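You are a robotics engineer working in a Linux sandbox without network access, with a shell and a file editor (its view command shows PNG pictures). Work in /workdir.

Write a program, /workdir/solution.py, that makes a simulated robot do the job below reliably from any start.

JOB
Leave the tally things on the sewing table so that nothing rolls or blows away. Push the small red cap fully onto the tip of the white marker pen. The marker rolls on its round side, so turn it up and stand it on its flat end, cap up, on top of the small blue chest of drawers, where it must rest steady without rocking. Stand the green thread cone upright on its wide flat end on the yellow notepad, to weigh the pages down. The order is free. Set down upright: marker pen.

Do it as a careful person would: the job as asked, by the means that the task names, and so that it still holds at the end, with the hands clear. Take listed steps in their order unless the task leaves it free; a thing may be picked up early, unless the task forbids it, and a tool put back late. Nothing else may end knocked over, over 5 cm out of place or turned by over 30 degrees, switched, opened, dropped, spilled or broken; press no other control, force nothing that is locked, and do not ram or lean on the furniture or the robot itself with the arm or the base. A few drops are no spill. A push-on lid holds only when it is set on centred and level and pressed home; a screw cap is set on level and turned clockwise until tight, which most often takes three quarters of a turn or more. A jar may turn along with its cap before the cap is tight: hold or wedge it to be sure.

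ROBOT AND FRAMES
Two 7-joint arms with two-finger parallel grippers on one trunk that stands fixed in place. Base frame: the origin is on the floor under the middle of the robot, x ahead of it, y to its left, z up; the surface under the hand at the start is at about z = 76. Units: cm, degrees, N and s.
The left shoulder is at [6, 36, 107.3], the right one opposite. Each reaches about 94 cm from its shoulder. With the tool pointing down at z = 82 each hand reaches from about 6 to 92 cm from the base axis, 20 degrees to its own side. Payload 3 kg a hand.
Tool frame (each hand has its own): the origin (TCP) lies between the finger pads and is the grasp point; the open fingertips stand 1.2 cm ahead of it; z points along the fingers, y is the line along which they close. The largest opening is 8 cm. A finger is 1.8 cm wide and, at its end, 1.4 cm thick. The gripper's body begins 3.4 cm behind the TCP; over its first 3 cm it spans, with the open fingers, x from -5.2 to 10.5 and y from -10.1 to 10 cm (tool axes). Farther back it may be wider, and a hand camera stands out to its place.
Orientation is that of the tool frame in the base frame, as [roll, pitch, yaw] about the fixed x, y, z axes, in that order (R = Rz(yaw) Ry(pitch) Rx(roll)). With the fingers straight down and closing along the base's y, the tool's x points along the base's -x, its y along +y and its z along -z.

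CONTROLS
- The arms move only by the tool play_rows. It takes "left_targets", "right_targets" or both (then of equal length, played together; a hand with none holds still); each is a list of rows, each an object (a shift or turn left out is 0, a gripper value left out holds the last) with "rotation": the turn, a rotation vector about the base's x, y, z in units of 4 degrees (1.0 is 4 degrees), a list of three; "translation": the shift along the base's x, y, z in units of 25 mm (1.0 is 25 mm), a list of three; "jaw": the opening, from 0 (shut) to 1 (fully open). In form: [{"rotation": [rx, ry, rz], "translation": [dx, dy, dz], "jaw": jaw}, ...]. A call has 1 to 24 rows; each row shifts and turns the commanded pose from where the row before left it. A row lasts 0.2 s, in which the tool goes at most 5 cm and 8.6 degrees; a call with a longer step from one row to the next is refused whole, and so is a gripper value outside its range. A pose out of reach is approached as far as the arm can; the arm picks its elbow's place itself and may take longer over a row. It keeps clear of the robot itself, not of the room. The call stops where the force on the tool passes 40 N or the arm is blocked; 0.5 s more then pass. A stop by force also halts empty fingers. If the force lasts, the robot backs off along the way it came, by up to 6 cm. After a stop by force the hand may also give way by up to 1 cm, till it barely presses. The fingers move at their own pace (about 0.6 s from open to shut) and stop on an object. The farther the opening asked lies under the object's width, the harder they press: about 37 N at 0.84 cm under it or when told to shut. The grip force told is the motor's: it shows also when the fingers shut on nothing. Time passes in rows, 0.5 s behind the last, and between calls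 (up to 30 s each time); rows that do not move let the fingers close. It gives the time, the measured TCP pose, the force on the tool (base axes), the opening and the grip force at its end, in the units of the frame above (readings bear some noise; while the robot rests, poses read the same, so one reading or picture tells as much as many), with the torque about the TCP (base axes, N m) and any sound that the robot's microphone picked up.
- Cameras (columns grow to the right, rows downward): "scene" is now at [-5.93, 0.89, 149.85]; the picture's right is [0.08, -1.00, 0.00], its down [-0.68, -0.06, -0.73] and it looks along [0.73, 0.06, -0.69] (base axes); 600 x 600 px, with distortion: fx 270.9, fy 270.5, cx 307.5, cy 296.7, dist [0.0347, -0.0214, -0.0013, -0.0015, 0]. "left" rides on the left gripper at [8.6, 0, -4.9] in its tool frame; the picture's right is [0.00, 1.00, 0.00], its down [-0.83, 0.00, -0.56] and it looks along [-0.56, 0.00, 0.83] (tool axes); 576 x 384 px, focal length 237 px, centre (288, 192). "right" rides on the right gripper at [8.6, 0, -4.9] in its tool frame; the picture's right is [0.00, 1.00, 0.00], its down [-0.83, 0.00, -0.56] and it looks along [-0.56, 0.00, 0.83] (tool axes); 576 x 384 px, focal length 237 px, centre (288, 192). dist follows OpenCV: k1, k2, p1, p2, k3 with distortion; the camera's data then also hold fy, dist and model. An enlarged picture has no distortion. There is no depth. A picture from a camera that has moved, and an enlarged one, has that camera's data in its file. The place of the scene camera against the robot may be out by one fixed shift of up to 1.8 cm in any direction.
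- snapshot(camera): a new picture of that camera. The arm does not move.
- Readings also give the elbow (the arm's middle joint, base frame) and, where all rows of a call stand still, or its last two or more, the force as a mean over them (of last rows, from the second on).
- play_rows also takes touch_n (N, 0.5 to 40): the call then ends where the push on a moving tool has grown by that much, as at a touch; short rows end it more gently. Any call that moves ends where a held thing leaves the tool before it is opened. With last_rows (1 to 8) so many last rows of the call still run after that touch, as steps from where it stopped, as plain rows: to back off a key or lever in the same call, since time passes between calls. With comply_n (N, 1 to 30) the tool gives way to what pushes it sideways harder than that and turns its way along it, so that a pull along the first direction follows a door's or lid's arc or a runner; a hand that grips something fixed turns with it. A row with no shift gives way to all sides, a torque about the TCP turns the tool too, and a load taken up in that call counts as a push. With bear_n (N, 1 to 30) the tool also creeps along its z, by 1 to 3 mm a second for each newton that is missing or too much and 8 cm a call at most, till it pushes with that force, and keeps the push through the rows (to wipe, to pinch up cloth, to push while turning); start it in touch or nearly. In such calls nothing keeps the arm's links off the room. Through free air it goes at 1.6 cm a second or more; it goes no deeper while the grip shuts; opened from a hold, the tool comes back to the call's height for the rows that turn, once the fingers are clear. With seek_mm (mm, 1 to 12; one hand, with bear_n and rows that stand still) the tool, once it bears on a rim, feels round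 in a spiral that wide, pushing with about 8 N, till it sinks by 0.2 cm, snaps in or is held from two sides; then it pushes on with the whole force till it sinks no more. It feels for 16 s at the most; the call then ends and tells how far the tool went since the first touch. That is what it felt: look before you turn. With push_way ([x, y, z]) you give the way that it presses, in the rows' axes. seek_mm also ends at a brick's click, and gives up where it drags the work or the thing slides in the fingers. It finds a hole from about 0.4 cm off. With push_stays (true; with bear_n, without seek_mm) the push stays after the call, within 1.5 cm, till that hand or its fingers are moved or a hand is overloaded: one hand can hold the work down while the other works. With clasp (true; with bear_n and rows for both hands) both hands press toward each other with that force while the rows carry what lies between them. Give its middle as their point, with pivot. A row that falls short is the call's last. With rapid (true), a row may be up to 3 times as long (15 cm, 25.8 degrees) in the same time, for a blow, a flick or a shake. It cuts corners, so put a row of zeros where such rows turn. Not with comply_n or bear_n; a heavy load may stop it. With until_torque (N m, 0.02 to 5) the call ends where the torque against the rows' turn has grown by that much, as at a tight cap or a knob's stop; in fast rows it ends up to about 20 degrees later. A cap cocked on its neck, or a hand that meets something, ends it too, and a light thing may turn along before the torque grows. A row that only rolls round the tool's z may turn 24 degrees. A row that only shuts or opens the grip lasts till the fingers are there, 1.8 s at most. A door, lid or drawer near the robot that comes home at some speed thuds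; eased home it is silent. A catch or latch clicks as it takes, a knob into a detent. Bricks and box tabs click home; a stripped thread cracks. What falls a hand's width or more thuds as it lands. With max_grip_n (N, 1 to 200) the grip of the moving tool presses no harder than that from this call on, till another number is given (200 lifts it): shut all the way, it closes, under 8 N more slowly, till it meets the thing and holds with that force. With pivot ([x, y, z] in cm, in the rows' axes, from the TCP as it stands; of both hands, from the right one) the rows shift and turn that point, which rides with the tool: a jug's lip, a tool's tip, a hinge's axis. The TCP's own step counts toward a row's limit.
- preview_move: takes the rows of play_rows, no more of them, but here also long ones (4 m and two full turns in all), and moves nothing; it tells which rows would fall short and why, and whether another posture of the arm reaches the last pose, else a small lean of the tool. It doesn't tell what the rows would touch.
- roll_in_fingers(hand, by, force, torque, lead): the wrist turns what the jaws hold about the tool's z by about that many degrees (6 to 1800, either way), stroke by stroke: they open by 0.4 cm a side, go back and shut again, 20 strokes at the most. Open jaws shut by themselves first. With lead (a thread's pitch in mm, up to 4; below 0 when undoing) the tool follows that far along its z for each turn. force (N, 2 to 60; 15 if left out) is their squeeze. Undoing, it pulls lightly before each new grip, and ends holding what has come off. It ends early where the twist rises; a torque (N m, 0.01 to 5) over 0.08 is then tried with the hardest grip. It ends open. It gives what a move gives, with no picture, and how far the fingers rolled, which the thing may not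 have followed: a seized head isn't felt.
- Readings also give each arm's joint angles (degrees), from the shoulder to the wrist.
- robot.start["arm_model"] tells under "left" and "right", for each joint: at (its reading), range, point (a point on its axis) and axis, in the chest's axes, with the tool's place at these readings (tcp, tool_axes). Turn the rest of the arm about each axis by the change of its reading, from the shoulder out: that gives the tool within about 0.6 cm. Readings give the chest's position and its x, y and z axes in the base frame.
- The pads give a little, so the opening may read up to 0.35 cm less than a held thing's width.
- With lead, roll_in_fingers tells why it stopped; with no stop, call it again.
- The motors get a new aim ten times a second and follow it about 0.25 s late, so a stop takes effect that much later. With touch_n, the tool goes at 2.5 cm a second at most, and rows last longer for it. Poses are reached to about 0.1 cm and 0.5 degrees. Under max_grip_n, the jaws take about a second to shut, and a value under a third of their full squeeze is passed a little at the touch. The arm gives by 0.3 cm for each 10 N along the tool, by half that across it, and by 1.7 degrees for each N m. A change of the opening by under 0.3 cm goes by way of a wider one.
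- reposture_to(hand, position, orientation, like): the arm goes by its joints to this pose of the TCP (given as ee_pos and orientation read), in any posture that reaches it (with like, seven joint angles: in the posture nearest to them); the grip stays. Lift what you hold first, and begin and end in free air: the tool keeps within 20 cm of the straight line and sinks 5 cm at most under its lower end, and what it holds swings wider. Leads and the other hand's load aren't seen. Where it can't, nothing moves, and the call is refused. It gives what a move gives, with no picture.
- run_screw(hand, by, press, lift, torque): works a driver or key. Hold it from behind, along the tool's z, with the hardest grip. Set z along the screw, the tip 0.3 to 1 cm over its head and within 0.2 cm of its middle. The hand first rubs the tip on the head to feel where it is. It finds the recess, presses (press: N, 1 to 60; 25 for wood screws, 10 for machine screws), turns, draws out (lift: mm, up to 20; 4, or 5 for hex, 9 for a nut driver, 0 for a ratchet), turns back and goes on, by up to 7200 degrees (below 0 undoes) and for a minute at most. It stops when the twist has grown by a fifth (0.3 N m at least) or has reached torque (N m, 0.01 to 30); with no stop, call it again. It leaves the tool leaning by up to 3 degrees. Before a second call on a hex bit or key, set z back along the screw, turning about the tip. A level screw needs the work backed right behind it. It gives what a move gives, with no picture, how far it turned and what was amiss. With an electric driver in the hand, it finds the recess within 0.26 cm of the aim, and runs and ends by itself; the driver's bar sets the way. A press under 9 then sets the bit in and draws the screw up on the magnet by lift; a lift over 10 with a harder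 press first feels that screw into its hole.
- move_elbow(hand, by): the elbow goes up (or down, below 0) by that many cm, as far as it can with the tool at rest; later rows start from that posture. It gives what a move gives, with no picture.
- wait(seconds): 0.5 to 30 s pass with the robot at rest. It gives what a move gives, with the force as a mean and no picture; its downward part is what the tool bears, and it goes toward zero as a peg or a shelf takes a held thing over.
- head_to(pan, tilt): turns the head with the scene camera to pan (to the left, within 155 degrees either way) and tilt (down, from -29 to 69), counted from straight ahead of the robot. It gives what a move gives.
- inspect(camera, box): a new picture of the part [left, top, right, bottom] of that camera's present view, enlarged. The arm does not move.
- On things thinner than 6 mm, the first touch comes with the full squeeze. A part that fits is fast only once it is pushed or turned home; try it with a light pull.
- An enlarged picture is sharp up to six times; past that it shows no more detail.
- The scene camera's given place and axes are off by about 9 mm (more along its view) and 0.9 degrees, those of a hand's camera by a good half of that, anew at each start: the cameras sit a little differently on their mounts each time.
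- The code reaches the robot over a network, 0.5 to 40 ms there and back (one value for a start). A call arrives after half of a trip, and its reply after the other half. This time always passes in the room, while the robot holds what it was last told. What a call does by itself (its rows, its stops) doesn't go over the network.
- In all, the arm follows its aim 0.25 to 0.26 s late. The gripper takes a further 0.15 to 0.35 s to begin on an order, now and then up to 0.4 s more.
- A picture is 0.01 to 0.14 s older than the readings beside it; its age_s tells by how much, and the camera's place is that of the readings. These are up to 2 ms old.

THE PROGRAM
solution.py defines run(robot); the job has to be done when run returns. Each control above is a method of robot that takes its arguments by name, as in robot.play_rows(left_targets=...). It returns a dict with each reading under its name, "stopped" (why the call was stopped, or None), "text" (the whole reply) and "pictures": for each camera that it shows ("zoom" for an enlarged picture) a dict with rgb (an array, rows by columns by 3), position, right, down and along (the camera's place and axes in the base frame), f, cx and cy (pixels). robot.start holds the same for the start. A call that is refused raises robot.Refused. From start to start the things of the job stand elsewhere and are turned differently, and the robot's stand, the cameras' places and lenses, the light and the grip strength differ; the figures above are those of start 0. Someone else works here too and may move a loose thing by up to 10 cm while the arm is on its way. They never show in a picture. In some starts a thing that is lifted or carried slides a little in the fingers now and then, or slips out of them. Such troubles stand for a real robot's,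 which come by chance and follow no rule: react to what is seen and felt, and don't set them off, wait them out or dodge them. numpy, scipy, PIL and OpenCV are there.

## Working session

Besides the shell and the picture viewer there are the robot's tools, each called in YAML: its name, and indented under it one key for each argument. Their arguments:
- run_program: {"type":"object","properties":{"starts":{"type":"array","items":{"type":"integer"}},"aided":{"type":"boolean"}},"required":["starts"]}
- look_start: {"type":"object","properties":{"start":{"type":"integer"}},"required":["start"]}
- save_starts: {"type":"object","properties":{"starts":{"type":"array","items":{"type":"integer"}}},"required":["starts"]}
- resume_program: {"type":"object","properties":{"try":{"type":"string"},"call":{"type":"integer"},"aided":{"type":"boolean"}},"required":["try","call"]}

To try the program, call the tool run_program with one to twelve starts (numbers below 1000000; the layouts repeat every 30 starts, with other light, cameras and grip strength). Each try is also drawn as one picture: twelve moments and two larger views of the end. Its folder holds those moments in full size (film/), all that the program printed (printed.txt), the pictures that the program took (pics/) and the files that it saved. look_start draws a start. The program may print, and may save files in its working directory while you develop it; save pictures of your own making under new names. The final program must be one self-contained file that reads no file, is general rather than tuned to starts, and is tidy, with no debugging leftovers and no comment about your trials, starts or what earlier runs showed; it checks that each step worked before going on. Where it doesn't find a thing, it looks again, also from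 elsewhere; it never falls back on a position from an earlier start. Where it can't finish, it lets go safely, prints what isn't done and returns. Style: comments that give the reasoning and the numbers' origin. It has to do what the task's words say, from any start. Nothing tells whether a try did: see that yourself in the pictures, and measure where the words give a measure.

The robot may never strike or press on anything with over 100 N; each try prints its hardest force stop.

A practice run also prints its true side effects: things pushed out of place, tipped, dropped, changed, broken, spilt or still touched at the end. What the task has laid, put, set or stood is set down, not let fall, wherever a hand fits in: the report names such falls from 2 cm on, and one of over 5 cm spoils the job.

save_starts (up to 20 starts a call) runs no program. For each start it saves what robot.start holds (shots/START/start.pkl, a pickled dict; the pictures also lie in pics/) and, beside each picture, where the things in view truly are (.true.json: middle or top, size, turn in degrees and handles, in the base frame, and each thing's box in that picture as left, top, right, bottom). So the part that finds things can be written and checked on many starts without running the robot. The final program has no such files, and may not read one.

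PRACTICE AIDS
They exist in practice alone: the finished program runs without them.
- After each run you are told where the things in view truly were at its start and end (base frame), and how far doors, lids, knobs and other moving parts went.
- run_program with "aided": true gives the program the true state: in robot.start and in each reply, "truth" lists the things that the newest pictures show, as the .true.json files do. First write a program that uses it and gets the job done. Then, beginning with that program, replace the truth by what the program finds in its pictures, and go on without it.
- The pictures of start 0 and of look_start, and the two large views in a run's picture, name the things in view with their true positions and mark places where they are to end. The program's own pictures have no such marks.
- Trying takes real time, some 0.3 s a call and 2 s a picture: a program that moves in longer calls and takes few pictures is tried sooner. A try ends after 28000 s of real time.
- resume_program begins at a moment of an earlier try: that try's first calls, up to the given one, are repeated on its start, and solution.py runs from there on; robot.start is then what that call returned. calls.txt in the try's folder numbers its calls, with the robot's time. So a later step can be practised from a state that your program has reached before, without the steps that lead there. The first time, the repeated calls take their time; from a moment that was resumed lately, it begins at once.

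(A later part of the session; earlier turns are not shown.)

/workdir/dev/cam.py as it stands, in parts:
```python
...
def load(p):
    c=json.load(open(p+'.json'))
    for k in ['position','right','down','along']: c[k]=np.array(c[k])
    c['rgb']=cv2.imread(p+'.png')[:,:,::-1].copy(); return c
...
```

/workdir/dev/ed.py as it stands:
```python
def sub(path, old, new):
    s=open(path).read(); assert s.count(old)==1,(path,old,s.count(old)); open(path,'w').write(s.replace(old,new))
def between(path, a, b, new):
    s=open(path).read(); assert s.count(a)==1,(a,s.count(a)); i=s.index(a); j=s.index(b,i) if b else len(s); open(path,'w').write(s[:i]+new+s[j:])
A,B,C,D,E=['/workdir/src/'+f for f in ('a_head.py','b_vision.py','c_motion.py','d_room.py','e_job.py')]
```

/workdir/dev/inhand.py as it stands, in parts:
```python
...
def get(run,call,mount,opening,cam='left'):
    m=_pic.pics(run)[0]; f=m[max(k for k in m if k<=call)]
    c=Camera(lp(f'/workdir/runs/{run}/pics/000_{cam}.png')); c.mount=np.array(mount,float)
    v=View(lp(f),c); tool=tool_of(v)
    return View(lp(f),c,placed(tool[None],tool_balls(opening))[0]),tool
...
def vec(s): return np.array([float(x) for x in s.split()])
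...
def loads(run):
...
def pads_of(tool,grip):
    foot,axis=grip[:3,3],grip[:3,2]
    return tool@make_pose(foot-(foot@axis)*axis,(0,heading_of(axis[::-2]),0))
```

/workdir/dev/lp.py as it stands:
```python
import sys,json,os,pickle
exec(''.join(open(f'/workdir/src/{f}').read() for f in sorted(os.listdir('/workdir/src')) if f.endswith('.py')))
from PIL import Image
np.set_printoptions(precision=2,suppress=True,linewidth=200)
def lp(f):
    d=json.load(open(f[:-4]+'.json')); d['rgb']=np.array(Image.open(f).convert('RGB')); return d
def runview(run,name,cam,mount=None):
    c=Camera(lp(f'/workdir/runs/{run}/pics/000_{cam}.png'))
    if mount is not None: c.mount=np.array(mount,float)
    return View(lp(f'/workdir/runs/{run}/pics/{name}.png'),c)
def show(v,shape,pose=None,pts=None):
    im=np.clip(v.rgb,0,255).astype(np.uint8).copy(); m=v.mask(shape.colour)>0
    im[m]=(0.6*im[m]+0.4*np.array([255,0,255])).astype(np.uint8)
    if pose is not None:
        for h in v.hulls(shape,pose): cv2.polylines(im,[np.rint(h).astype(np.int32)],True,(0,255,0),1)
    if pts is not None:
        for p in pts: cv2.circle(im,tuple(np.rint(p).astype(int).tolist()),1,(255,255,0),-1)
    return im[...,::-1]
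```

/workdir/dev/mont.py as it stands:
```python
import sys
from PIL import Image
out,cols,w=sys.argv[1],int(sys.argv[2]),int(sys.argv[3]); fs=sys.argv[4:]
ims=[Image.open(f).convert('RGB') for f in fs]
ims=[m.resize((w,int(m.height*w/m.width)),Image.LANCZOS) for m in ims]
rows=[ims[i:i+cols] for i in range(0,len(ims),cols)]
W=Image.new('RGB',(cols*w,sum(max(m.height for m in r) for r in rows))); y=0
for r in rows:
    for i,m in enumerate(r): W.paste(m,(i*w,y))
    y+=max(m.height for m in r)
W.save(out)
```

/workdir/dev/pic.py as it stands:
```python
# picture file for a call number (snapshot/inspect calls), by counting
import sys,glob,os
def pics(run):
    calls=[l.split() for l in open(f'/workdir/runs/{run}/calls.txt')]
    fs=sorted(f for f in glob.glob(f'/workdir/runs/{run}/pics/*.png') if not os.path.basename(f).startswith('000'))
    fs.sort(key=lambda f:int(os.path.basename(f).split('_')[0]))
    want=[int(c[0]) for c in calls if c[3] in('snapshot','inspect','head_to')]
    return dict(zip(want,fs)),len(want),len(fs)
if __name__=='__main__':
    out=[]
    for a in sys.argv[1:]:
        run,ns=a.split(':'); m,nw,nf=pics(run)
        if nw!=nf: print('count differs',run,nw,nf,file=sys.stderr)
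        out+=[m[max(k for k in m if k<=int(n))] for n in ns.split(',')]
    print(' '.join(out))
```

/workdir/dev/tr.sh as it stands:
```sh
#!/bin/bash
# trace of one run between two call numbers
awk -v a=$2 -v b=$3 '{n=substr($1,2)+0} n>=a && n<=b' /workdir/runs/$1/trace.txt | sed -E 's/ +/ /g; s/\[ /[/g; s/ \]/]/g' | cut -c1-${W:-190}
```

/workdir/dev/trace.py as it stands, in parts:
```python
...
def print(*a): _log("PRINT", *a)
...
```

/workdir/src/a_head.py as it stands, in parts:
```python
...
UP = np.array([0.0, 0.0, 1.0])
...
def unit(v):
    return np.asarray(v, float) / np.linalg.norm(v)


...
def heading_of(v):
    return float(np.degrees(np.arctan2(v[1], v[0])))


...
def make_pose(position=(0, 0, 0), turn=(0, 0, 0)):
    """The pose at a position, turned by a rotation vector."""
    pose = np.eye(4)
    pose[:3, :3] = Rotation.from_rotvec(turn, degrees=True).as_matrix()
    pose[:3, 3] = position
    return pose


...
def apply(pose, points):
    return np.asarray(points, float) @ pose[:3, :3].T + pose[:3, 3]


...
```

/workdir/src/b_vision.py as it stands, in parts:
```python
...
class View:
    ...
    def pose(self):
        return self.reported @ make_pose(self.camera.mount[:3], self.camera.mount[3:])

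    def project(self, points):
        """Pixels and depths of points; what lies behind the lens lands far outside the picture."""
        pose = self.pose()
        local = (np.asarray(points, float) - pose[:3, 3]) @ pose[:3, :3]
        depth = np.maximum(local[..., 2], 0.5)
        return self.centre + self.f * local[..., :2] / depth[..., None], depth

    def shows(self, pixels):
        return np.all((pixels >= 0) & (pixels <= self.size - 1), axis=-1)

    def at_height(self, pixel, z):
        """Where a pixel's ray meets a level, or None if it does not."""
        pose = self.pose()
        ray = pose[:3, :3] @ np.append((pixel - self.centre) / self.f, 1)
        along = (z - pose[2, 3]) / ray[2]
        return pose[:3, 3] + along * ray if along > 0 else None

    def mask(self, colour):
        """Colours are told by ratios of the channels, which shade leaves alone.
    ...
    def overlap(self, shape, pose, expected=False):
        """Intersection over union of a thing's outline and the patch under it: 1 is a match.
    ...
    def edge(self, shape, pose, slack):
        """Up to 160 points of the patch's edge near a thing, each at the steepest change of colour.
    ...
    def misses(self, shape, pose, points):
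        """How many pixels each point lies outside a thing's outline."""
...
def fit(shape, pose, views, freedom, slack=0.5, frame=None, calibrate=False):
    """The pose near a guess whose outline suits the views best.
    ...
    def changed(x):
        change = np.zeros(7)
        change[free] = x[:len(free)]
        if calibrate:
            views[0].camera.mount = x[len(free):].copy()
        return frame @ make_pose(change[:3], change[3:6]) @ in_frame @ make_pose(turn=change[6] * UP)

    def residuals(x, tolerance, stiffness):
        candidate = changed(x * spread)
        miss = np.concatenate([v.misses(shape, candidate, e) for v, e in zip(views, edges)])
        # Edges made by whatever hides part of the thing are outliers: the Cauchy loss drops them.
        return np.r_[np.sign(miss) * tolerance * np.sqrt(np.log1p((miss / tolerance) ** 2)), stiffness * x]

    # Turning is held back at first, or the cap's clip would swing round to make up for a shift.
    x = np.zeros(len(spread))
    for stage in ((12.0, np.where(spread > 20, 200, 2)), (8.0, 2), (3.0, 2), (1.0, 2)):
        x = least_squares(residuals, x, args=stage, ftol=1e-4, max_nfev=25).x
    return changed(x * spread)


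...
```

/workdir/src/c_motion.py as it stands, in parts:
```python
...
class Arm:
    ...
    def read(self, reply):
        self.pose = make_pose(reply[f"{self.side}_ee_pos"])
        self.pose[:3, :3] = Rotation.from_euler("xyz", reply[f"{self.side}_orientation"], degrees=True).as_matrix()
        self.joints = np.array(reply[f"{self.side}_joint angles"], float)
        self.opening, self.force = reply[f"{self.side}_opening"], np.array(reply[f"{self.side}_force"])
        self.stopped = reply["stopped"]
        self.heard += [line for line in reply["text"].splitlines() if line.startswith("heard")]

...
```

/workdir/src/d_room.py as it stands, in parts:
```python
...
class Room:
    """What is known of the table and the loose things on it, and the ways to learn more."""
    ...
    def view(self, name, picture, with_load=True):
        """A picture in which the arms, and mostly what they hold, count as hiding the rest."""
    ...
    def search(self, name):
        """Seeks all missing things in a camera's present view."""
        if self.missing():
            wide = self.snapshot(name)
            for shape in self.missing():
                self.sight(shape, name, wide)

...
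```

View /tmp/m.png

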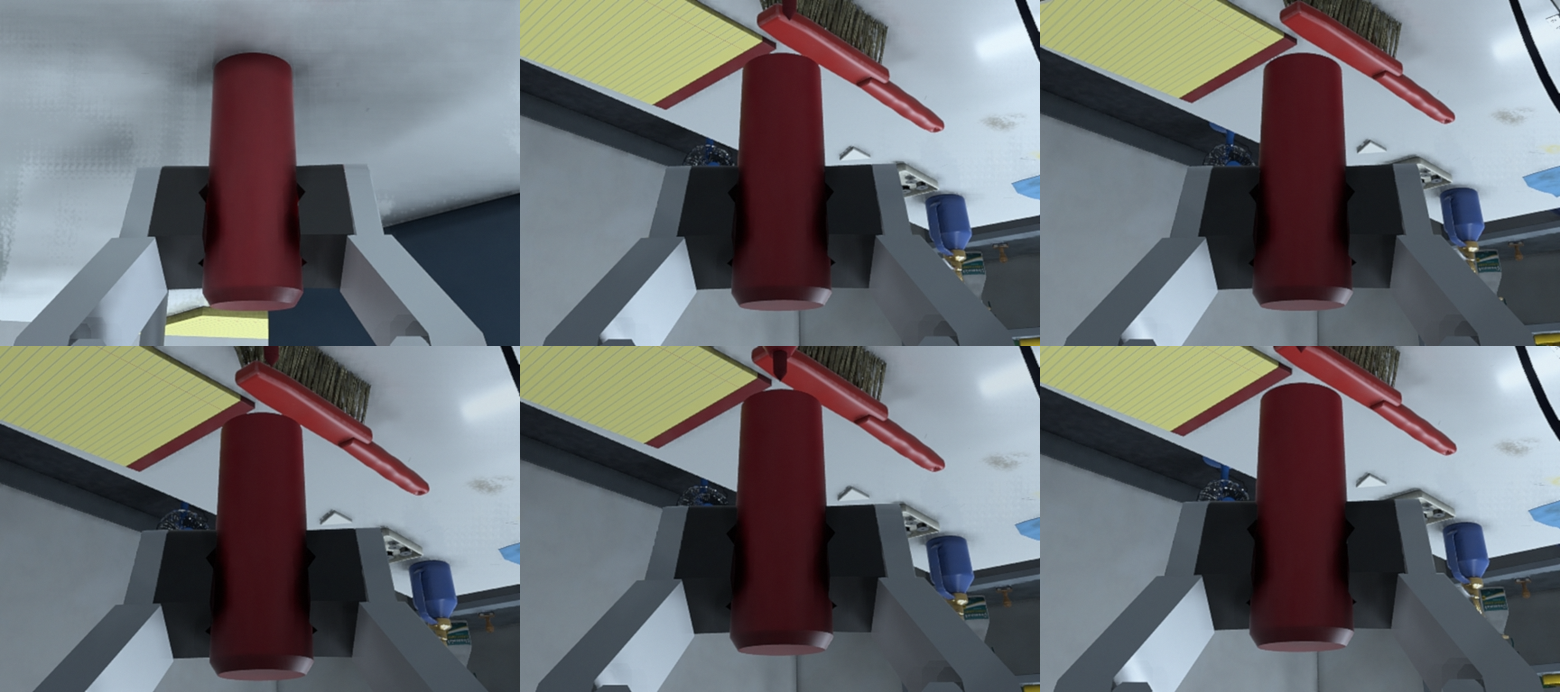

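```bash
cd /workdir && dev/tr.sh 021_start59 120 165; sed -n 128,156p runs/021_start59/calls.txt | cut -c1-150; for r in runs/021_* runs/020_* runs/019_*; do echo $r; grep -E "hook" $r/trace.txt | cut -c1-110 | head -4; done
```

```text
[120 140s] load cap [1.1 0.2 3.33] z[-0.35 0. -0.94] h-92 tilt 0.3 open 2.12 iou 0.98 
[123 142s] load cap [1.33 0.22 4.04] z[-0.34 -0. -0.94] h-93 tilt 0.7 open 2.09 iou 0.97 
[124 157s] go left [76.54 19.9 108.93] z[0.28 -0.18 -0.94] h147 [4. 21. 9. 93. 5. 48. -24.] 15.9s
[126 157s] sight marker left [79.21 18.77 88.2] z[-0. 0. 1.] h-80 iou 0.97 seen 0.98 
[129 159s] load cap [1.32 0.2 4.37] z[-0.32 0. -0.95] h-93 tilt 1.1 open 2.07 iou 0.95 
[144 185s] feel 4 True [79.06 18.7 101.57] goal [78.99 18.67 101.03] F [-0.1 0.3 1.4] [6. 31. 8. 89. 3. 44. -23.]
[144 185s] PRINT hook True [0.39, -0.1, -0.18, -0.28, -0.49, -0.77]
[145 188s] heard: snap
[145 188s] feel 18 True [79.08 18.66 101.41] goal [79.06 18.7 98.57] F [0.3 -0.6 2.8] [5. 31. 8. 90. 4. 43. -24.]
[147 192s] heard: thud
[148 192s] sight capped marker left None
[148 192s] PRINT Trying again: the capped marker is not where it was
[149 194s] feel 8 False [76.89 20.18 113.89] goal [76.86 20.2 113.88] F [-0.1 0.8 -0.7] [4. 21. 9. 86. 4. 56. -23.]
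[151 196s] sight capped marker left None
[155 196s] sight capped marker right [68.44 26.01 76.9] z[-0.31 -0.95 0.] h-18 iou 0.95 seen 0.90 
[156 200s] go right [32.01 -40. 109.93] z[0.18 0. -0.98] h180 [16. -70. -21. 165. -22. 74. 12.] 1.4s
[156 200s] mount [-0.12 -0.31 0.42 -0.31 -0.16 -0.55]
[157 201s] go left [68.12 20.89 108.85] z[0.25 -0.06 -0.97] h166 [8. 8. 6. 111. -1. 47. 0.] 1.3s
[159 201s] sight chest left [80.54 18.07 76.] z[0. 0. 1.] h-85 iou 0.98 seen 1.01 
[161 209s] go left [62.35 17.79 82.16] z[0.61 0.55 -0.57] h42 [27. 32. 1. 120. -89. 51. -35.] 3.9s
[164 209s] sight capped marker left [68.31 26.19 76.9] z[-0.31 -0.95 0.] h-18 iou 0.86 seen 0.39 
128 159.3 s snapshot
129 159.4 s inspect
130 160.4 s play_rows
131 162.5 s play_rows
132 164.3 s play_rows
133 167.2 s play_rows
134 167.9 s play_rows
135 169.3 s play_rows
136 171.0 s play_rows
137 172.1 s play_rows
138 174.0 s play_rows
139 175.2 s play_rows
140 177.1 s play_rows
141 178.2 s play_rows
142 180.2 s play_rows
143 180.9 s play_rows
144 185.0 s play_rows
145 187.9 s play_rows
146 189.3 s play_rows
147 191.6 s play_rows
148 191.6 s snapshot
149 194.4 s play_rows
150 195.5 s play_rows
151 195.5 s snapshot
152 195.7 s snapshot
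153 195.8 s inspect
154 196.6 s inspect
155 197.7 s inspect
156 199.8 s play_rows
runs/021_start47
[138 176s] PRINT hook True [0.24, -0.1, -0.09, -0.18, -0.44, -0.67]
runs/021_start48
[264 332s] PRINT hook False [0.71]
[274 347s] PRINT hook False [0.56]
[284 361s] PRINT hook False [0.59]
[297 377s] PRINT hook False [1.24]
runs/021_start50
[147 192s] PRINT hook True [0.56, 0.0, -0.09, -0.2, -0.34, -0.62]
runs/021_start51
[236 331s] PRINT hook True [0.31, -0.07, -0.1, -0.22, -0.4, -0.69]
runs/021_start53
[140 169s] PRINT hook True [0.26, -0.1, -0.1, -0.21, -0.47, -0.57]
runs/021_start54
[138 171s] PRINT hook True [0.19, 0.0, -0.09, -0.15, -0.22, -0.46]
runs/021_start55
[158 197s] PRINT hook True [0.15, -0.09, -0.07, -0.1, -0.29, -0.36]
runs/021_start57
[175 204s] PRINT hook True [0.41, -0.0, -0.12, -0.23, -0.41, -0.72]
runs/021_start58
[180 211s] PRINT hook True [0.35, -0.03, -0.12, -0.22, -0.38, -0.65]
runs/021_start59
[144 185s] PRINT hook True [0.39, -0.1, -0.18, -0.28, -0.49, -0.77]
runs/020_start10
runs/020_start12
runs/020_start13
[241 252s] PRINT hook True [0.37, -0.13, -0.22, -0.34, -0.57, -0.88]
runs/020_start15
[214 222s] PRINT hook True [0.38, -0.16, -0.15, -0.26, -0.5, -0.82]
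runs/020_start16
[356 389s] PRINT hook True [0.32, 0.28, 0.13, 0.05, -0.15, -0.33]
runs/020_start9
[377 434s] PRINT hook True [0.32, -0.03, -0.13, -0.31, -0.37, -0.59]
runs/019_start11
[152 183s] PRINT hook True [0.36, -0.04, -0.14, -0.23, -0.36, -0.67]
runs/019_start14
[194 238s] PRINT hook True [0.57, -0.04, 0.15, -0.17, -0.49, -0.69]
runs/019_start19
[135 160s] PRINT hook True [0.39, -0.01, -0.1, -0.23, -0.4, -0.74]
runs/019_start22
[308 523s] PRINT hook True [0.36, -0.13, -0.11, -0.29, -0.53, -0.81]
runs/019_start26
[135 161s] PRINT hook True [0.25, -0.14, -0.11, -0.26, -0.43, -0.63]
runs/019_start5
[136 164s] PRINT hook True [0.38, -0.05, -0.16, -0.29, -0.51, -0.73]
runs/019_start7
[135 162s] PRINT hook True [0.36, -0.04, -0.13, -0.25, -0.44, -0.71]
runs/019_start8
[158 176s] PRINT hook True [0.33, -0.17, -0.24, -0.31, -0.36, -0.63]
```

```bash
cd /workdir && for r in runs/019_* runs/020_* runs/021_*; do echo -n "$(basename $r): "; grep -E "load |PRINT take" $r/trace.txt | python3 -c "
import sys,re,math
out=''
for l in sys.stdin:
    if 'take' in l: out+=' | '+l.split('take')[1].split()[0][:3]; continue
    g=re.search(r'load (.*?) \[(.*?)\] z\[(.*?)\]',l)
    f=[float(x) for x in g.group(2).split()]; a=[float(x) for x in g.group(3).split()]
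    out+=' %.0f/%.1f'%(math.degrees(math.atan2(a[0],a[2])), -(f[0]*a[0]+f[2]*a[2]))
print(out[:330])"; done
```

```text
019_start11:  | con -170/8.9 -169/8.9 -162/12.3 -162/12.7 -162/12.7 | mar 102/6.0 102/6.0 102/6.0 102/6.1 | cap -160/3.6 -159/3.5 -159/3.5
019_start14:  | con -152/8.6 -151/8.7 -150/8.7 -149/8.7 | mar 102/5.9 101/6.0 100/5.9 101/5.9 | cap -148/3.5 -147/3.5 -147/3.5 -148/3.5 -149/3.5
019_start19:  | con -170/9.0 -170/9.0 -169/9.0 -169/9.0 | mar 102/6.3 102/6.3 102/6.2 102/6.2 | cap -160/3.5 -160/3.5 -160/3.5
019_start22:  | con -135/9.1 -135/9.1 -135/9.2 -135/9.2 -135/9.1 | mar 92/6.0 91/6.0 92/5.8 91/5.8 | mar 102/6.3 102/6.2 | mar 102/6.1 102/6.1 | mar 102/6.3 102/6.2 | mar 102/6.1 102/6.1 | mar 102/6.3 103/6.3 102/6.3 102/6.4 | cap -160/3.6 -157/3.5 -157/3.5
019_start26:  | con -170/8.7 -170/8.7 -169/8.7 -169/8.7 | mar 102/6.2 102/6.2 102/6.1 102/6.1 | cap -160/3.5 -158/3.5 -158/3.5
019_start5:  | con -170/9.1 -170/9.1 -170/9.1 -170/9.1 | mar 92/6.0 93/6.0 92/5.9 92/5.9 | cap -148/3.6 -149/3.5 -149/3.5
019_start7:  | con -170/8.8 -170/8.9 -170/8.8 -170/8.9 | mar 102/6.3 102/6.3 102/6.2 103/6.2 | cap -160/3.6 -159/3.6 -158/3.6
019_start8:  | con -170/9.1 -170/9.2 -170/9.0 -170/9.0 | mar 102/6.0 102/6.1 102/6.0 102/6.0 | cap -160/3.6 -157/3.5 -154/3.5
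020_start10:  | con -152/9.1 -152/9.1 -151/11.8 -151/11.9 -151/11.9 | mar 102/6.3 103/6.2 | mar 102/6.5 103/6.4 103/6.3 102/6.3 | cap -160/3.5 -158/3.6
020_start12:  | con -170/8.9 -169/8.8 -170/8.9 -169/8.9 | mar 102/6.2 102/6.3 102/6.2 103/6.3 | cap -160/3.5 -160/3.5
020_start13:  | con -170/9.0 -170/8.9 -170/11.7 -170/11.8 -170/11.8 | mar 102/6.2 104/6.3 | mar 102/6.1 | mar 102/6.1 102/6.2 101/6.1 100/6.1 | cap -160/3.5 -158/4.8 -158/4.9
020_start15:  | con -170/9.0 -170/9.1 -170/12.1 -170/12.2 -170/12.1 | mar 102/6.3 103/6.3 103/6.1 102/6.2 | cap -160/3.6 -158/3.6 | cap -160/3.6 -157/3.5 -157/3.5
020_start16:  | con -170/8.9 -170/9.1 -170/12.0 -170/12.0 -170/12.0 | mar 102/6.2 102/6.3 103/6.1 102/6.1 | cap -160/3.6 -157/3.5 | cap -160/3.6 -157/3.5 | cap -160/3.6 -157/3.6 | cap -180/4.5 179/4.5 | cap 100/3.2 100/3.1 100/3.1
020_start9:  | con -170/9.0 -170/9.0 -170/12.2 -170/12.2 -170/12.3 | mar | mar 92/6.3 92/6.3 | mar 92/6.2 92/6.2 92/6.0 91/5.9 | cap -160/3.5 -161/3.4 -161/3.5
021_start47:  | con -152/8.8 -151/8.8 -151/8.8 -150/8.8 | mar 102/6.2 103/6.2 102/6.1 102/6.1 | cap -160/3.5 -158/3.5 -158/3.5
021_start48:  | con -170/9.1 -170/9.1 -169/9.0 -170/9.0 | mar 102/6.1 102/6.1 | mar 102/6.2 102/6.2 | mar | mar 102/6.2 103/6.2 102/6.2 103/6.2 | cap -160/3.5 -160/3.5 | cap 100/2.8 99/2.9 94/2.8 93/2.9 93/2.9 92/3.1 88/3.1 85/3.1 85/3.1 91/3.1 89/3.2 89/3.2 86/3.1 | cap 100/3.0 100/3.0 96/2.7 95/2.8 95/2.8 | cap 100/3.9 100/3.8 99/3.6 95/3.
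021_start50:  | con -152/8.7 -151/8.7 -150/8.8 -150/8.7 | mar 102/6.3 101/6.4 100/6.4 96/6.4 | cap -160/3.6 -159/3.5 -159/3.5
021_start51:  | con -170/9.0 -169/10.2 -169/10.2 -169/10.3 | mar | mar 102/6.2 103/6.3 101/6.2 102/6.3 | mar 102/6.4 103/6.5 | cap -160/3.5 -161/3.5 -160/3.5
021_start53:  | con -170/9.0 -170/9.0 -170/9.1 -170/9.0 | mar 102/6.3 103/6.3 101/6.2 101/6.1 | cap -160/3.7 -160/3.7 -157/3.6
021_start54:  | con -170/9.0 -170/8.9 -170/8.9 -170/8.9 | mar 102/6.1 102/6.2 102/6.0 102/6.0 | cap -160/3.5 -160/3.5 -161/3.5
021_start55:  | con -170/8.8 -170/8.8 -170/8.8 -170/8.8 | mar 102/6.2 102/6.2 103/6.2 104/6.2 | cap -160/3.5 -158/3.5 -157/3.4
021_start57:  | con -170/9.1 -170/9.0 -171/11.9 | con -170/9.0 -170/9.0 -169/9.0 -169/9.0 | mar 102/6.1 102/6.1 102/6.2 102/6.1 | cap -160/3.7 -157/3.9 -157/4.1
021_start58:  | con -170/9.1 -170/9.3 -170/9.1 -170/9.1 | mar 102/6.2 102/6.2 | mar 102/6.1 102/6.1 104/6.0 104/6.0 | cap -160/3.4 -162/3.4 -161/3.4
021_start59:  | con -170/9.1 -170/8.9 -170/9.0 -171/9.1 | mar 102/6.3 102/6.3 106/6.3 109/6.3 109/6.3 | cap -160/3.5 -160/4.2 -161/4.6 | cap | cap 102/6.4 103/6.3 102/6.2 103/6.3
```

```bash
cd /workdir && python3 - <<'EOF'
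exec(open('dev/ed.py').read())
sub(B,'''    # Turning is held back at first, or the cap's clip would swing round to make up for a shift.
    x = np.zeros(len(spread))
    for stage in ((12.0, np.where(spread > 20, 200, 2)), (8.0, 2), (3.0, 2), (1.0, 2)):
        x = least_squares(residuals, x, args=stage, ftol=1e-4, max_nfev=25).x
    return changed(x * spread)
''','''    def solved(*stages):
        x = np.zeros(len(spread))
        for stage in stages:
            x = least_squares(residuals, x, args=stage, ftol=1e-4, max_nfev=25).x
        return x

    # Turning is held back at first, or the cap's clip would swing round to make up for a shift.
    # The coarse stages reach far, but something of the same colour behind can lead them astray.
    coarse, fine = ((12.0, np.where(spread > 20, 200, 2)), (8.0, 2), (3.0, 2)), (1.0, 2)
    best = min(solved(*coarse, fine), solved(fine), key=lambda x: np.linalg.norm(residuals(x, *fine)))
    return changed(best * spread)
''')
EOF
cat > /tmp/ih.py <<'EOF'
exec(open('/workdir/dev/inhand.py').read())
def support(v,shape,pose,tol=1.5):
    e=v.edge(shape,pose,0.5); return np.mean(abs(v.misses(shape,pose,e))<tol) if len(e) else 0
def ang(g): return heading_of(g[:3,2][::-2])
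SL=(0.15,0.03,0.5,0,0,0,10); SW=(0.4,0.05,0.8,0,10,0,10)
import pickle
from multiprocessing import Pool
def one(run):
    out=[]; g=None; lastgrip=None
    for d in loads(run):
        if lastgrip is None or not np.allclose(d['prev'],lastgrip): g=d['prev']
        lastgrip=d['grip']
        v,tool,sh=d['view'],d['tool'],d['shape']; pads=pads_of(tool,g)
        # the logged slide is a fair start
        sl=(-d['grip'][:3,3]@d['grip'][:3,2])-(-g[:3,3]@g[:3,2])
        if abs(sl)>0.5: g=g@make_pose(-sl*UP)
        a=fit(sh,tool@g,[v],SL,frame=pads); b=fit(sh,a,[v],SW,frame=pads)
        row=[run,d['n'],sh.name,ang(g),v.overlap(sh,a,True),support(v,sh,a),v.overlap(sh,b,True),support(v,sh,b),(ang(np.linalg.inv(tool)@b)-ang(g)+180)%360-180]
        for s in (-8,8):
            w=pads@make_pose(turn=(0,s,0))@np.linalg.inv(pads)@a
            p2=pads_of(tool,np.linalg.inv(tool)@w)
            a2=fit(sh,w,[v],SL,frame=p2); b2=fit(sh,a2,[v],SW,frame=p2)
            row+=[v.overlap(sh,a2,True),support(v,sh,a2),v.overlap(sh,b2,True),support(v,sh,b2),(ang(np.linalg.inv(tool)@b2)-ang(g)+180)%360-180]
        row.append(None if d['true'] is None else apply(a,sh.length/2*UP)-d['true'][0])
        g=np.linalg.inv(tool)@a; out.append(row)
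    return out
runs=sorted(os.path.basename(r) for p in ('019','020','021','023') for r in glob.glob(f'/workdir/runs/{p}_*'))
with Pool(int(os.cpu_count())) as P: res=sum(P.map(one,runs),[])
pickle.dump(res,open('/tmp/ih.pkl','wb'))
EOF
nproc; time OMP_NUM_THREADS=1 python3 /tmp/ih.py
python3 - <<'EOF'
import pickle,numpy as np
res=pickle.load(open('/tmp/ih.pkl','rb'))
np.set_printoptions(precision=2,suppress=True,linewidth=200)
for name,side in (('marker',1),('cap',0),('cap',1),('cone',0)):
    R=[r for r in res if r[2]==name and (60<r[3]<120)==side]
    M=np.array([r[4:19] for r in R]); print(name,side,len(R))
    for q in (2,25,50,75,98): print(q,np.percentile(M,q,axis=0))
    print('gain iou',np.percentile(M[:,2]-M[:,0],[50,90,98,100]),'support',np.percentile(M[:,3]-M[:,1],[50,90,98,100]))
    for o in (5,10): print(' swiv gain iou',np.percentile(M[:,o+2]-M[:,o],[2,10,50]),'support',np.percentile(M[:,o+3]-M[:,o+1],[2,10,50]))
    E=np.array([r[19] for r in R if r[19] is not None]); print('err',E.mean(0),E.std(0),abs(E).max(0))
EOF
```

```text
2
marker 1 99
2 [ 0.85  0.47  0.83  0.48 -1.56  0.8   0.29  0.82  0.35 -5.23  0.84  0.19  0.87  0.47 -1.15]
25 [0.94 0.77 0.95 0.82 0.23 0.88 0.4  0.95 0.8  0.06 0.88 0.37 0.95 0.82 0.37]
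50 [0.96 0.89 0.96 0.91 0.52 0.9  0.46 0.96 0.91 0.43 0.89 0.42 0.96 0.91 0.74]
75 [0.97 0.94 0.97 0.95 0.89 0.92 0.51 0.97 0.95 0.76 0.9  0.47 0.97 0.96 1.07]
98 [0.97 0.98 0.97 0.99 8.69 0.95 0.71 0.97 0.99 8.67 0.95 0.85 0.98 0.99 8.73]
gain iou [0.   0.01 0.09 0.11] support [0.01 0.07 0.4  0.48]
 swiv gain iou [-0.01  0.02  0.05] support [0.07 0.17 0.43]
 swiv gain iou [0.   0.03 0.07] support [0.05 0.25 0.46]
err [0.01 0.   0.07] [0.08 0.08 0.18] [0.37 0.21 1.36]
cap 0 81
2 [  0.88   0.33   0.88   0.34  -3.57   0.88   0.32   0.88   0.32 -12.06   0.87   0.23   0.87   0.23  -3.36]
25 [ 0.93  0.42  0.93  0.42 -0.05  0.93  0.38  0.93  0.41 -1.77  0.92  0.39  0.93  0.41  1.74]
50 [ 0.97  0.62  0.97  0.68  0.84  0.96  0.59  0.97  0.65 -0.42  0.97  0.57  0.97  0.66  4.04]
75 [0.98 0.82 0.98 0.84 2.61 0.98 0.71 0.98 0.85 1.11 0.97 0.71 0.98 0.84 8.86]
98 [ 0.99  0.96  0.99  0.97  6.8   0.98  0.86  0.99  0.95  6.2   0.98  0.92  0.99  0.97 11.  ]
gain iou [0.   0.   0.01 0.02] support [0.01 0.06 0.13 0.17]
 swiv gain iou [-0.01 -0.    0.  ] support [-0.06  0.    0.07]
 swiv gain iou [0. 0. 0.] support [-0.01  0.    0.05]
err [-0.04  0.14 -0.08] [0.13 0.05 0.18] [0.5  0.31 1.34]
cap 1 86
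2 [  0.87   0.34   0.88   0.48 -10.49   0.8    0.25   0.83   0.38 -14.62   0.85   0.15   0.88   0.48 -10.41]
25 [ 0.92  0.54  0.93  0.6   0.31  0.84  0.37  0.93  0.59 -5.25  0.88  0.4   0.93  0.61  0.44]
50 [0.93 0.73 0.94 0.76 0.59 0.87 0.41 0.94 0.74 0.3  0.89 0.47 0.94 0.76 0.69]
75 [0.94 0.76 0.95 0.78 0.78 0.89 0.45 0.95 0.78 0.67 0.89 0.52 0.95 0.78 0.85]
98 [0.96 0.8  0.97 0.87 4.2  0.97 0.78 0.97 0.87 1.62 0.92 0.56 0.97 0.86 4.47]
gain iou [0.   0.02 0.05 0.05] support [0.01 0.22 0.48 0.49]
 swiv gain iou [-0.01  0.    0.07] support [0.   0.04 0.29]
 swiv gain iou [0.02 0.03 0.05] support [0.08 0.15 0.25]
err [-0.09  0.03  0.06] [0.06 0.14 0.07] [0.28 0.21 0.36]
cone 0 81
2 [ 0.86  0.11  0.87  0.14 -1.34  0.84  0.14  0.87  0.14 -2.31  0.83  0.09  0.87  0.11 -0.02]
25 [ 0.95  0.72  0.96  0.72  0.32  0.91  0.29  0.96  0.72 -0.05  0.94  0.42  0.96  0.72  0.8 ]
50 [0.96 0.76 0.96 0.76 0.68 0.93 0.34 0.96 0.76 0.41 0.95 0.48 0.97 0.76 1.25]
75 [0.97 0.79 0.97 0.8  1.12 0.95 0.37 0.97 0.8  0.99 0.96 0.57 0.97 0.8  2.57]
98 [0.98 0.92 0.98 0.93 5.32 0.96 0.45 0.98 0.93 5.19 0.97 0.62 0.98 0.93 7.03]
gain iou [0.   0.01 0.02 0.02] support [0.01 0.07 0.37 0.4 ]
 swiv gain iou [0.01 0.01 0.03] support [0.03 0.26 0.44]
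 swiv gain iou [-0.    0.    0.01] support [0.01 0.08 0.28]
err [ 0.02 -0.03 -0.05] [0.21 0.11 0.12] [0.87 0.33 0.31]
real	6m38.523s
user	10m55.806s
sys	0m5.015s
```

```bash
cd /workdir && python3 - <<'EOF'
import pickle,numpy as np
res=pickle.load(open('/tmp/ih.pkl','rb'))
np.set_printoptions(precision=2,suppress=True,linewidth=200)
for r in res:
    if r[7]-r[5]>0.1 or r[5]<0.35 and r[0][:3]!='023': print(r[0],r[1],r[2],np.array(r[3:9]),r[19])
EOF
```

```text
019_start11 42 cone [-170.16    0.82    0.08    0.84    0.1     3.17] [ 0.87 -0.33 -0.31]
019_start11 49 cone [-170.16    0.84    0.08    0.87    0.14   -1.79] [ 0.78 -0.29 -0.28]
019_start11 54 cone [-170.16    0.86    0.13    0.87    0.15   -2.05] [ 0.58 -0.28 -0.16]
019_start14 46 cone [-151.89    0.96    0.5     0.97    0.67    5.18] [-0.29  0.07  0.24]
019_start14 49 cone [-151.89    0.95    0.43    0.96    0.71    5.54] [-0.3   0.1   0.25]
019_start14 51 cone [-151.89    0.96    0.46    0.96    0.72    5.53] [-0.32  0.14  0.21]
019_start26 37 cone [-169.59    0.98    0.7     0.98    0.84    1.29] [ 0.1  -0.01  0.09]
019_start8 136 cap [-160.11    0.97    0.66    0.98    0.83    5.94] [ 0.14  0.14 -0.21]
019_start8 143 cap [-160.11    0.97    0.58    0.98    0.71    5.93] [ 0.19  0.14 -0.15]
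020_start12 39 cone [-170.16    0.97    0.64    0.96    0.82    1.82] [-0.14 -0.07 -0.05]
020_start13 120 marker [102.09   0.96   0.56   0.97   0.88   2.95] [0.37 0.06 1.36]
020_start15 161 cap [-160.11    0.98    0.72    0.98    0.83    3.75] [ 0.16  0.1  -0.1 ]
020_start15 199 cap [-160.11    0.97    0.65    0.98    0.76    3.53] [ 0.1   0.12 -0.05]
020_start16 302 cap [-180.      0.89    0.24    0.9     0.28   -3.6 ] [ 0.5   0.14 -0.41]
021_start48 262 cap [99.74  0.91  0.44  0.94  0.77 -8.5 ] None
021_start48 272 cap [99.74  0.91  0.45  0.94  0.79 -8.47] None
021_start48 282 cap [99.74  0.91  0.46  0.94  0.77 -8.44] None
021_start48 289 cap [99.74  0.94  0.52  0.97  0.83 -8.38] None
021_start48 295 cap [ 99.74   0.9    0.34   0.89   0.51 -15.62] None
021_start48 305 cap [99.74  0.9   0.36  0.91  0.57 -9.68] None
021_start48 315 cap [99.74  0.9   0.38  0.91  0.57 -9.77] None
021_start48 322 cap [99.74  0.94  0.5   0.97  0.81 -8.65] None
021_start48 328 cap [99.74  0.9   0.36  0.92  0.58 -9.47] None
021_start48 351 cap [99.74  0.9   0.37  0.91  0.58 -9.92] None
021_start48 374 cap [99.74  0.9   0.38  0.92  0.57 -9.76] None
021_start48 486 cap [99.74  0.85  0.32  0.85  0.43  3.86] None
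021_start48 495 cap [99.74  0.88  0.35  0.88  0.49  4.21] None
021_start48 520 cap [99.74  0.88  0.37  0.88  0.5   4.19] None
021_start48 532 cap [99.74  0.87  0.35  0.87  0.46  4.15] None
021_start48 654 cap [100.41   0.89   0.49   0.93   0.68   6.36] None
021_start48 661 cap [100.41   0.92   0.41   0.97   0.91 -10.43] None
021_start48 684 cap [100.41   0.92   0.4    0.98   0.88 -10.49] None
021_start48 707 cap [100.41   0.92   0.37   0.97   0.86 -10.51] None
021_start50 42 cone [-151.89    0.96    0.29    0.96    0.69    4.69] None
021_start50 45 cone [-151.89    0.94    0.26    0.95    0.64    4.61] None
021_start50 47 cone [-151.89    0.94    0.25    0.95    0.61    4.59] None
021_start51 178 marker [102.09   0.88   0.62   0.96   0.95   7.14] None
021_start53 119 cap [-160.11    0.97    0.61    0.97    0.74    6.69] None
021_start55 107 marker [102.09   0.89   0.57   0.95   0.79   5.73] None
021_start55 110 marker [102.09   0.9    0.58   0.95   0.79   5.74] None
021_start55 137 cap [-160.11    0.98    0.68    0.98    0.81    5.03] None
021_start57 154 cap [-159.58    0.97    0.58    0.97    0.7     5.36] None
021_start58 129 marker [102.09   0.93   0.77   0.96   0.87   2.51] None
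021_start58 132 marker [102.09   0.93   0.8    0.96   0.92   2.53] None
021_start59 89 marker [102.09   0.85   0.41   0.96   0.89   8.69] None
021_start59 94 marker [102.09   0.86   0.49   0.96   0.89   8.77] None
021_start59 97 marker [102.09   0.86   0.47   0.96   0.9    8.71] None
```

```bash
cd /workdir && python3 dev/mont.py /tmp/m.png 3 500 $(python3 dev/pic.py 021_start47:122 021_start50:131 021_start53:124 021_start55:142 021_start57:159 021_start59:128)
```

```text
(no output)
```

View /tmp/m.png

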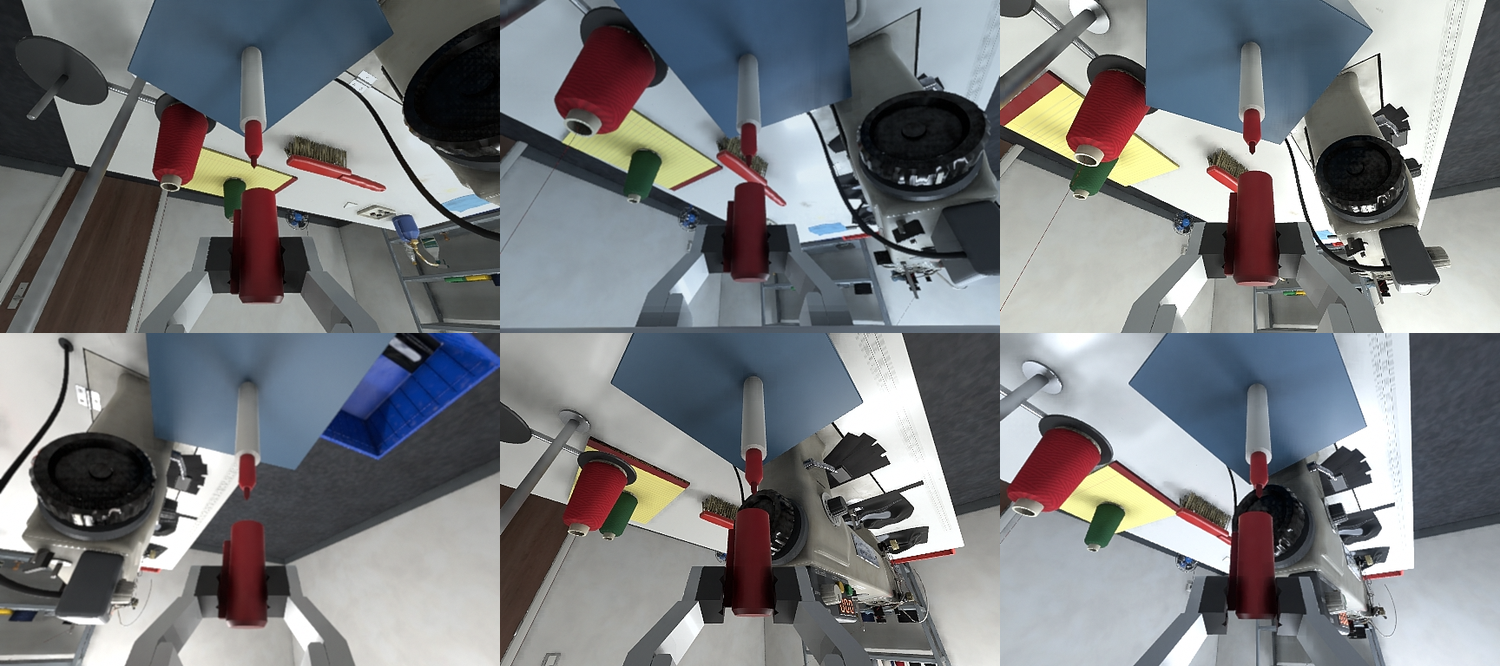

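```bash
cd /workdir && cat > /tmp/foot.py <<'EOF'
exec(open('/workdir/dev/inhand.py').read())
for run in sorted(os.path.basename(r) for p in ('019','020','021') for r in glob.glob(f'/workdir/runs/{p}_*')):
    L=open(f'/workdir/runs/{run}/trace.txt').read().split('\n')
    hooks=[i for i,l in enumerate(L) if 'hook' in l]
    if not hooks: continue
    i=hooks[0]; ld=[l for l in L[:i] if 'load cap' in l][-1]; sm=[l for l in L[:i] if 'sight marker' in l][-1]
    side=re.search(r' (left|right) ',sm).group(1)
    spot=vec(re.search(r'\[([^\[]*?)\] z',sm).group(1)); n=int(ld[1:].split()[0])
    mount=vec([l for l in L[:i] if ' mount ' in l][-1].split('mount')[1].strip(' []\n'))
    m=_pic.pics(run)[0]; k=max(k for k in m if k<=n and 'zoom' not in m[k])
    v,tool=get(run,k,mount,2,side)
    towards=unit((v.pose()[:3,3]-spot)*(1,1,0))
    steps=np.arange(3.5,-2,-0.05); line=spot+steps[:,None]*towards
    px=v.project(line)[0]
    light=map_coordinates(v.rgb[...,0],px.T[::-1],order=1)
    g=np.gradient(np.log(light+5))
    print(run,v.shows(px).all(),round(steps[g.argmax()],2),round(g.max(),3),np.round(light[::10]), spot)
EOF
python3 /tmp/foot.py; python3 - <<'EOF'
import json,glob
f=sorted(glob.glob('/workdir/shots/0/pics/*scene*.true.json'))[0]
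for t in json.load(open(f)): print(t if isinstance(t,str) else {k:t[k] for k in t if k in('name','centre','size','yaw')})
EOF
```

```text
019_start11 True 0.85 0.108 [65. 64. 60. 55. 48. 37. 61. 78. 89. 94. 99.] [73.97 19.13 88.2 ]
019_start14 False 1.65 1.272 [  0.   0.   0.   0.  58.  43.  82.  97. 108. 114. 116.] [38.35 63.55 88.2 ]
019_start19 True 0.75 0.112 [ 68.  67.  67.  62.  55.  38.  64.  83.  94. 100. 104.] [70.9   8.66 88.2 ]
019_start22 True 0.75 0.077 [ 71.  68.  66.  59.  53.  41.  59.  81.  93.  98. 102.] [69.97 13.05 88.2 ]
019_start26 True 0.9 0.121 [ 59.  61.  60.  59.  53.  35.  69.  87.  96. 103. 106.] [80.75 17.07 88.2 ]
019_start5 False 1.6 1.234 [  0.   0.   0.   0.  54.  32.  70.  86.  94.  96. 101.] [70.31  8.24 88.2 ]
019_start7 True 0.85 0.144 [ 81.  80.  77.  71.  61.  38.  78.  98. 111. 121. 127.] [80.74 25.12 88.2 ]
019_start8 True 0.85 0.158 [52. 50. 48. 45. 42. 33. 64. 78. 88. 91. 94.] [75.74 12.95 88.2 ]
020_start13 True 0.8 0.068 [ 62.  61.  59.  56.  52.  42.  61.  80.  95.  99. 105.] [73.81 14.38 88.2 ]
020_start15 True 0.8 0.089 [ 56.  54.  52.  49.  48.  40.  63.  84.  93.  98. 102.] [83.04 25.65 88.2 ]
020_start16 False 0.85 1.483 [  0.   0.   0.   0.   0.   0. 101. 103. 109.  84.  87.] [86.35 24.84 88.2 ]
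020_start9 True 0.85 0.147 [ 61.  59.  57.  53.  48.  41.  81.  98. 112. 116. 122.] [82.63 15.47 88.2 ]
021_start47 True 0.85 0.158 [ 62.  62.  63.  63.  62.  43.  86. 107. 113. 120. 124.] [76.81 11.16 88.2 ]
021_start48 False 0.25 1.473 [ 0.  0.  0.  0.  0.  0.  0. 90. 74. 71. 64.] [78.72 17.82 88.2 ]
021_start50 True 0.75 0.1 [ 64.  65.  64.  61.  53.  41.  69.  84.  93.  97. 102.] [79.25 13.89 88.2 ]
021_start51 True 0.85 0.118 [ 65.  65.  65.  64.  60.  45.  85. 103. 111. 117. 123.] [79.4  12.04 88.2 ]
021_start53 True 0.8 0.11 [ 72.  70.  69.  66.  62.  49.  79. 100. 113. 118. 126.] [80.56  9.25 88.2 ]
021_start54 True 0.85 0.102 [ 63.  62.  61.  57.  55.  41.  72.  95. 106. 112. 118.] [81.09 24.68 88.2 ]
021_start55 True 0.85 0.145 [ 91.  89.  87.  79.  66.  39.  85. 100. 113. 118. 125.] [84.85 28.73 88.2 ]
021_start57 True 0.8 0.185 [ 70.  69.  69.  66.  60.  38.  74.  87.  98. 103. 106.] [78.68 27.06 88.2 ]
021_start58 True 0.8 0.093 [57. 57. 55. 52. 49. 38. 60. 76. 85. 92. 97.] [76.22 15.6  88.2 ]
021_start59 True 0.85 0.094 [ 80.  81.  81.  76.  66.  48.  83. 101. 111. 119. 121.] [79.21 18.77 88.2 ]
time_s
things
```

```bash
cd /workdir && ls shots | tr '\n' ' '; python3 - <<'EOF'
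import json,glob
f=sorted(glob.glob('/workdir/shots/0/pics/*scene*.true.json'))[0]
for t in json.load(open(f))['things']: print({k:t[k] for k in t if k in('name','centre','middle','size','yaw')})
EOF
cat > /tmp/br.py <<'EOF'
exec(open('/workdir/dev/lp.py').read())
for s in (0,1,2,3,5,8,11,14,19,22,26):
    st=pickle.load(open(f'/workdir/shots/{s}/start.pkl','rb'))
    class R: start=st
    room=Room(R)
    v=room.view('scene',st['pictures']['scene'])
    n,lab,stats,c=cv2.connectedComponentsWithStats(v.mask('red'))
    T=np.linalg.inv(room.table); out=[]
    for k in range(1,n):
        pts=np.argwhere(lab==k)[:,::-1]
        P=[v.at_height(p,77.5) for p in pts[::3]]
        P=apply(T,[p for p in P if p is not None]) if any(p is not None for p in P) else None
        if P is not None and len(P)>8 and 40<P[:,0].mean()<75 and abs(P[:,1].mean())<40: out.append((P.min(0)[:2].round(),P.max(0)[:2].round()))
    print(s,out)
EOF
python3 /tmp/br.py
```

```text
0 1 10 11 12 13 14 15 16 17 18 19 2 20 21 22 23 24 25 26 27 28 29 3 4 5 6 7 8 9 {'name': 'marker pen', 'centre': [61.9, 25.9, 76.9], 'size': [1.8, 1.8, 12.2], 'yaw': 124.0}
{'name': 'small parts chest', 'centre': [79.3, 28.1, 82.1], 'size': [16.0, 18.0, 12.2], 'yaw': -99.0}
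{'name': 'green thread cone', 'centre': [54.9, -26.2, 82.0], 'size': [6.8, 6.8, 12.0], 'yaw': -90.0}
{'name': 'tally pad', 'centre': [77.0, -28.2, 76.4], 'size': [21.0, 29.7, 0.8], 'yaw': 179.0}
{'name': 'red thread cone', 'centre': [73.5, -9.0, 89.0], 'size': [6.8, 6.8, 12.0], 'yaw': 180.0}
{'name': 'marker cap', 'centre': [58.0, 14.8, 78.3], 'size': [1.8, 2.2, 4.7], 'yaw': 180.0}
{'name': 'upper parts drawer', 'centre': [79.2, 27.3, 83.7]}
{'name': 'lower parts drawer', 'centre': [79.2, 27.3, 77.9]}
{'name': 'handwheel', 'centre': [88.3, 14.5, 96.2]}
{'name': 'stitch length dial', 'centre': [96.5, 20.6, 92.8]}
0 [(array([61., -7.]), array([86., -5.])), (array([40., -7.]), array([45., -6.]))]
1 [(array([46., -8.]), array([56., -6.]))]
2 [(array([ 55., -10.]), array([80., -7.]))]
3 [(array([68., -7.]), array([72., -4.])), (array([52., -7.]), array([54., -5.]))]
5 [(array([ 53., -11.]), array([83., -7.]))]
8 []
11 [(array([51., -8.]), array([80., -4.]))]
14 [(array([ 49., -12.]), array([79., -8.]))]
19 [(array([ 56., -10.]), array([77., -8.]))]
22 [(array([61., -9.]), array([67., -8.]))]
26 [(array([56., -8.]), array([64., -5.])), (array([46., -9.]), array([48., -6.]))]
```

```bash
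cd /workdir && for r in runs/019_* runs/020_* runs/021_*; do grep -E "PRINT take|slipped|injected|lost at" $r/trace.txt | python3 -c "
import sys,re
t=None;inj=False;out=[]
for l in sys.stdin:
    s=int(l.split()[1][:-2])
    if 'take' in l: t=s;inj=False;n=l.split('take')[1].split()[0]
    elif 'injected' in l: inj=True
    elif 'slipped' in l and not inj: out.append(f'{n}+{s-t}s')
if out: print('$(basename $r)',out)"; done
```

```text
020_start13 ['marker+5s']
021_start48 ['marker+8s', 'cap+8s']
021_start57 ['cone+12s']
021_start58 ['marker+6s']
```

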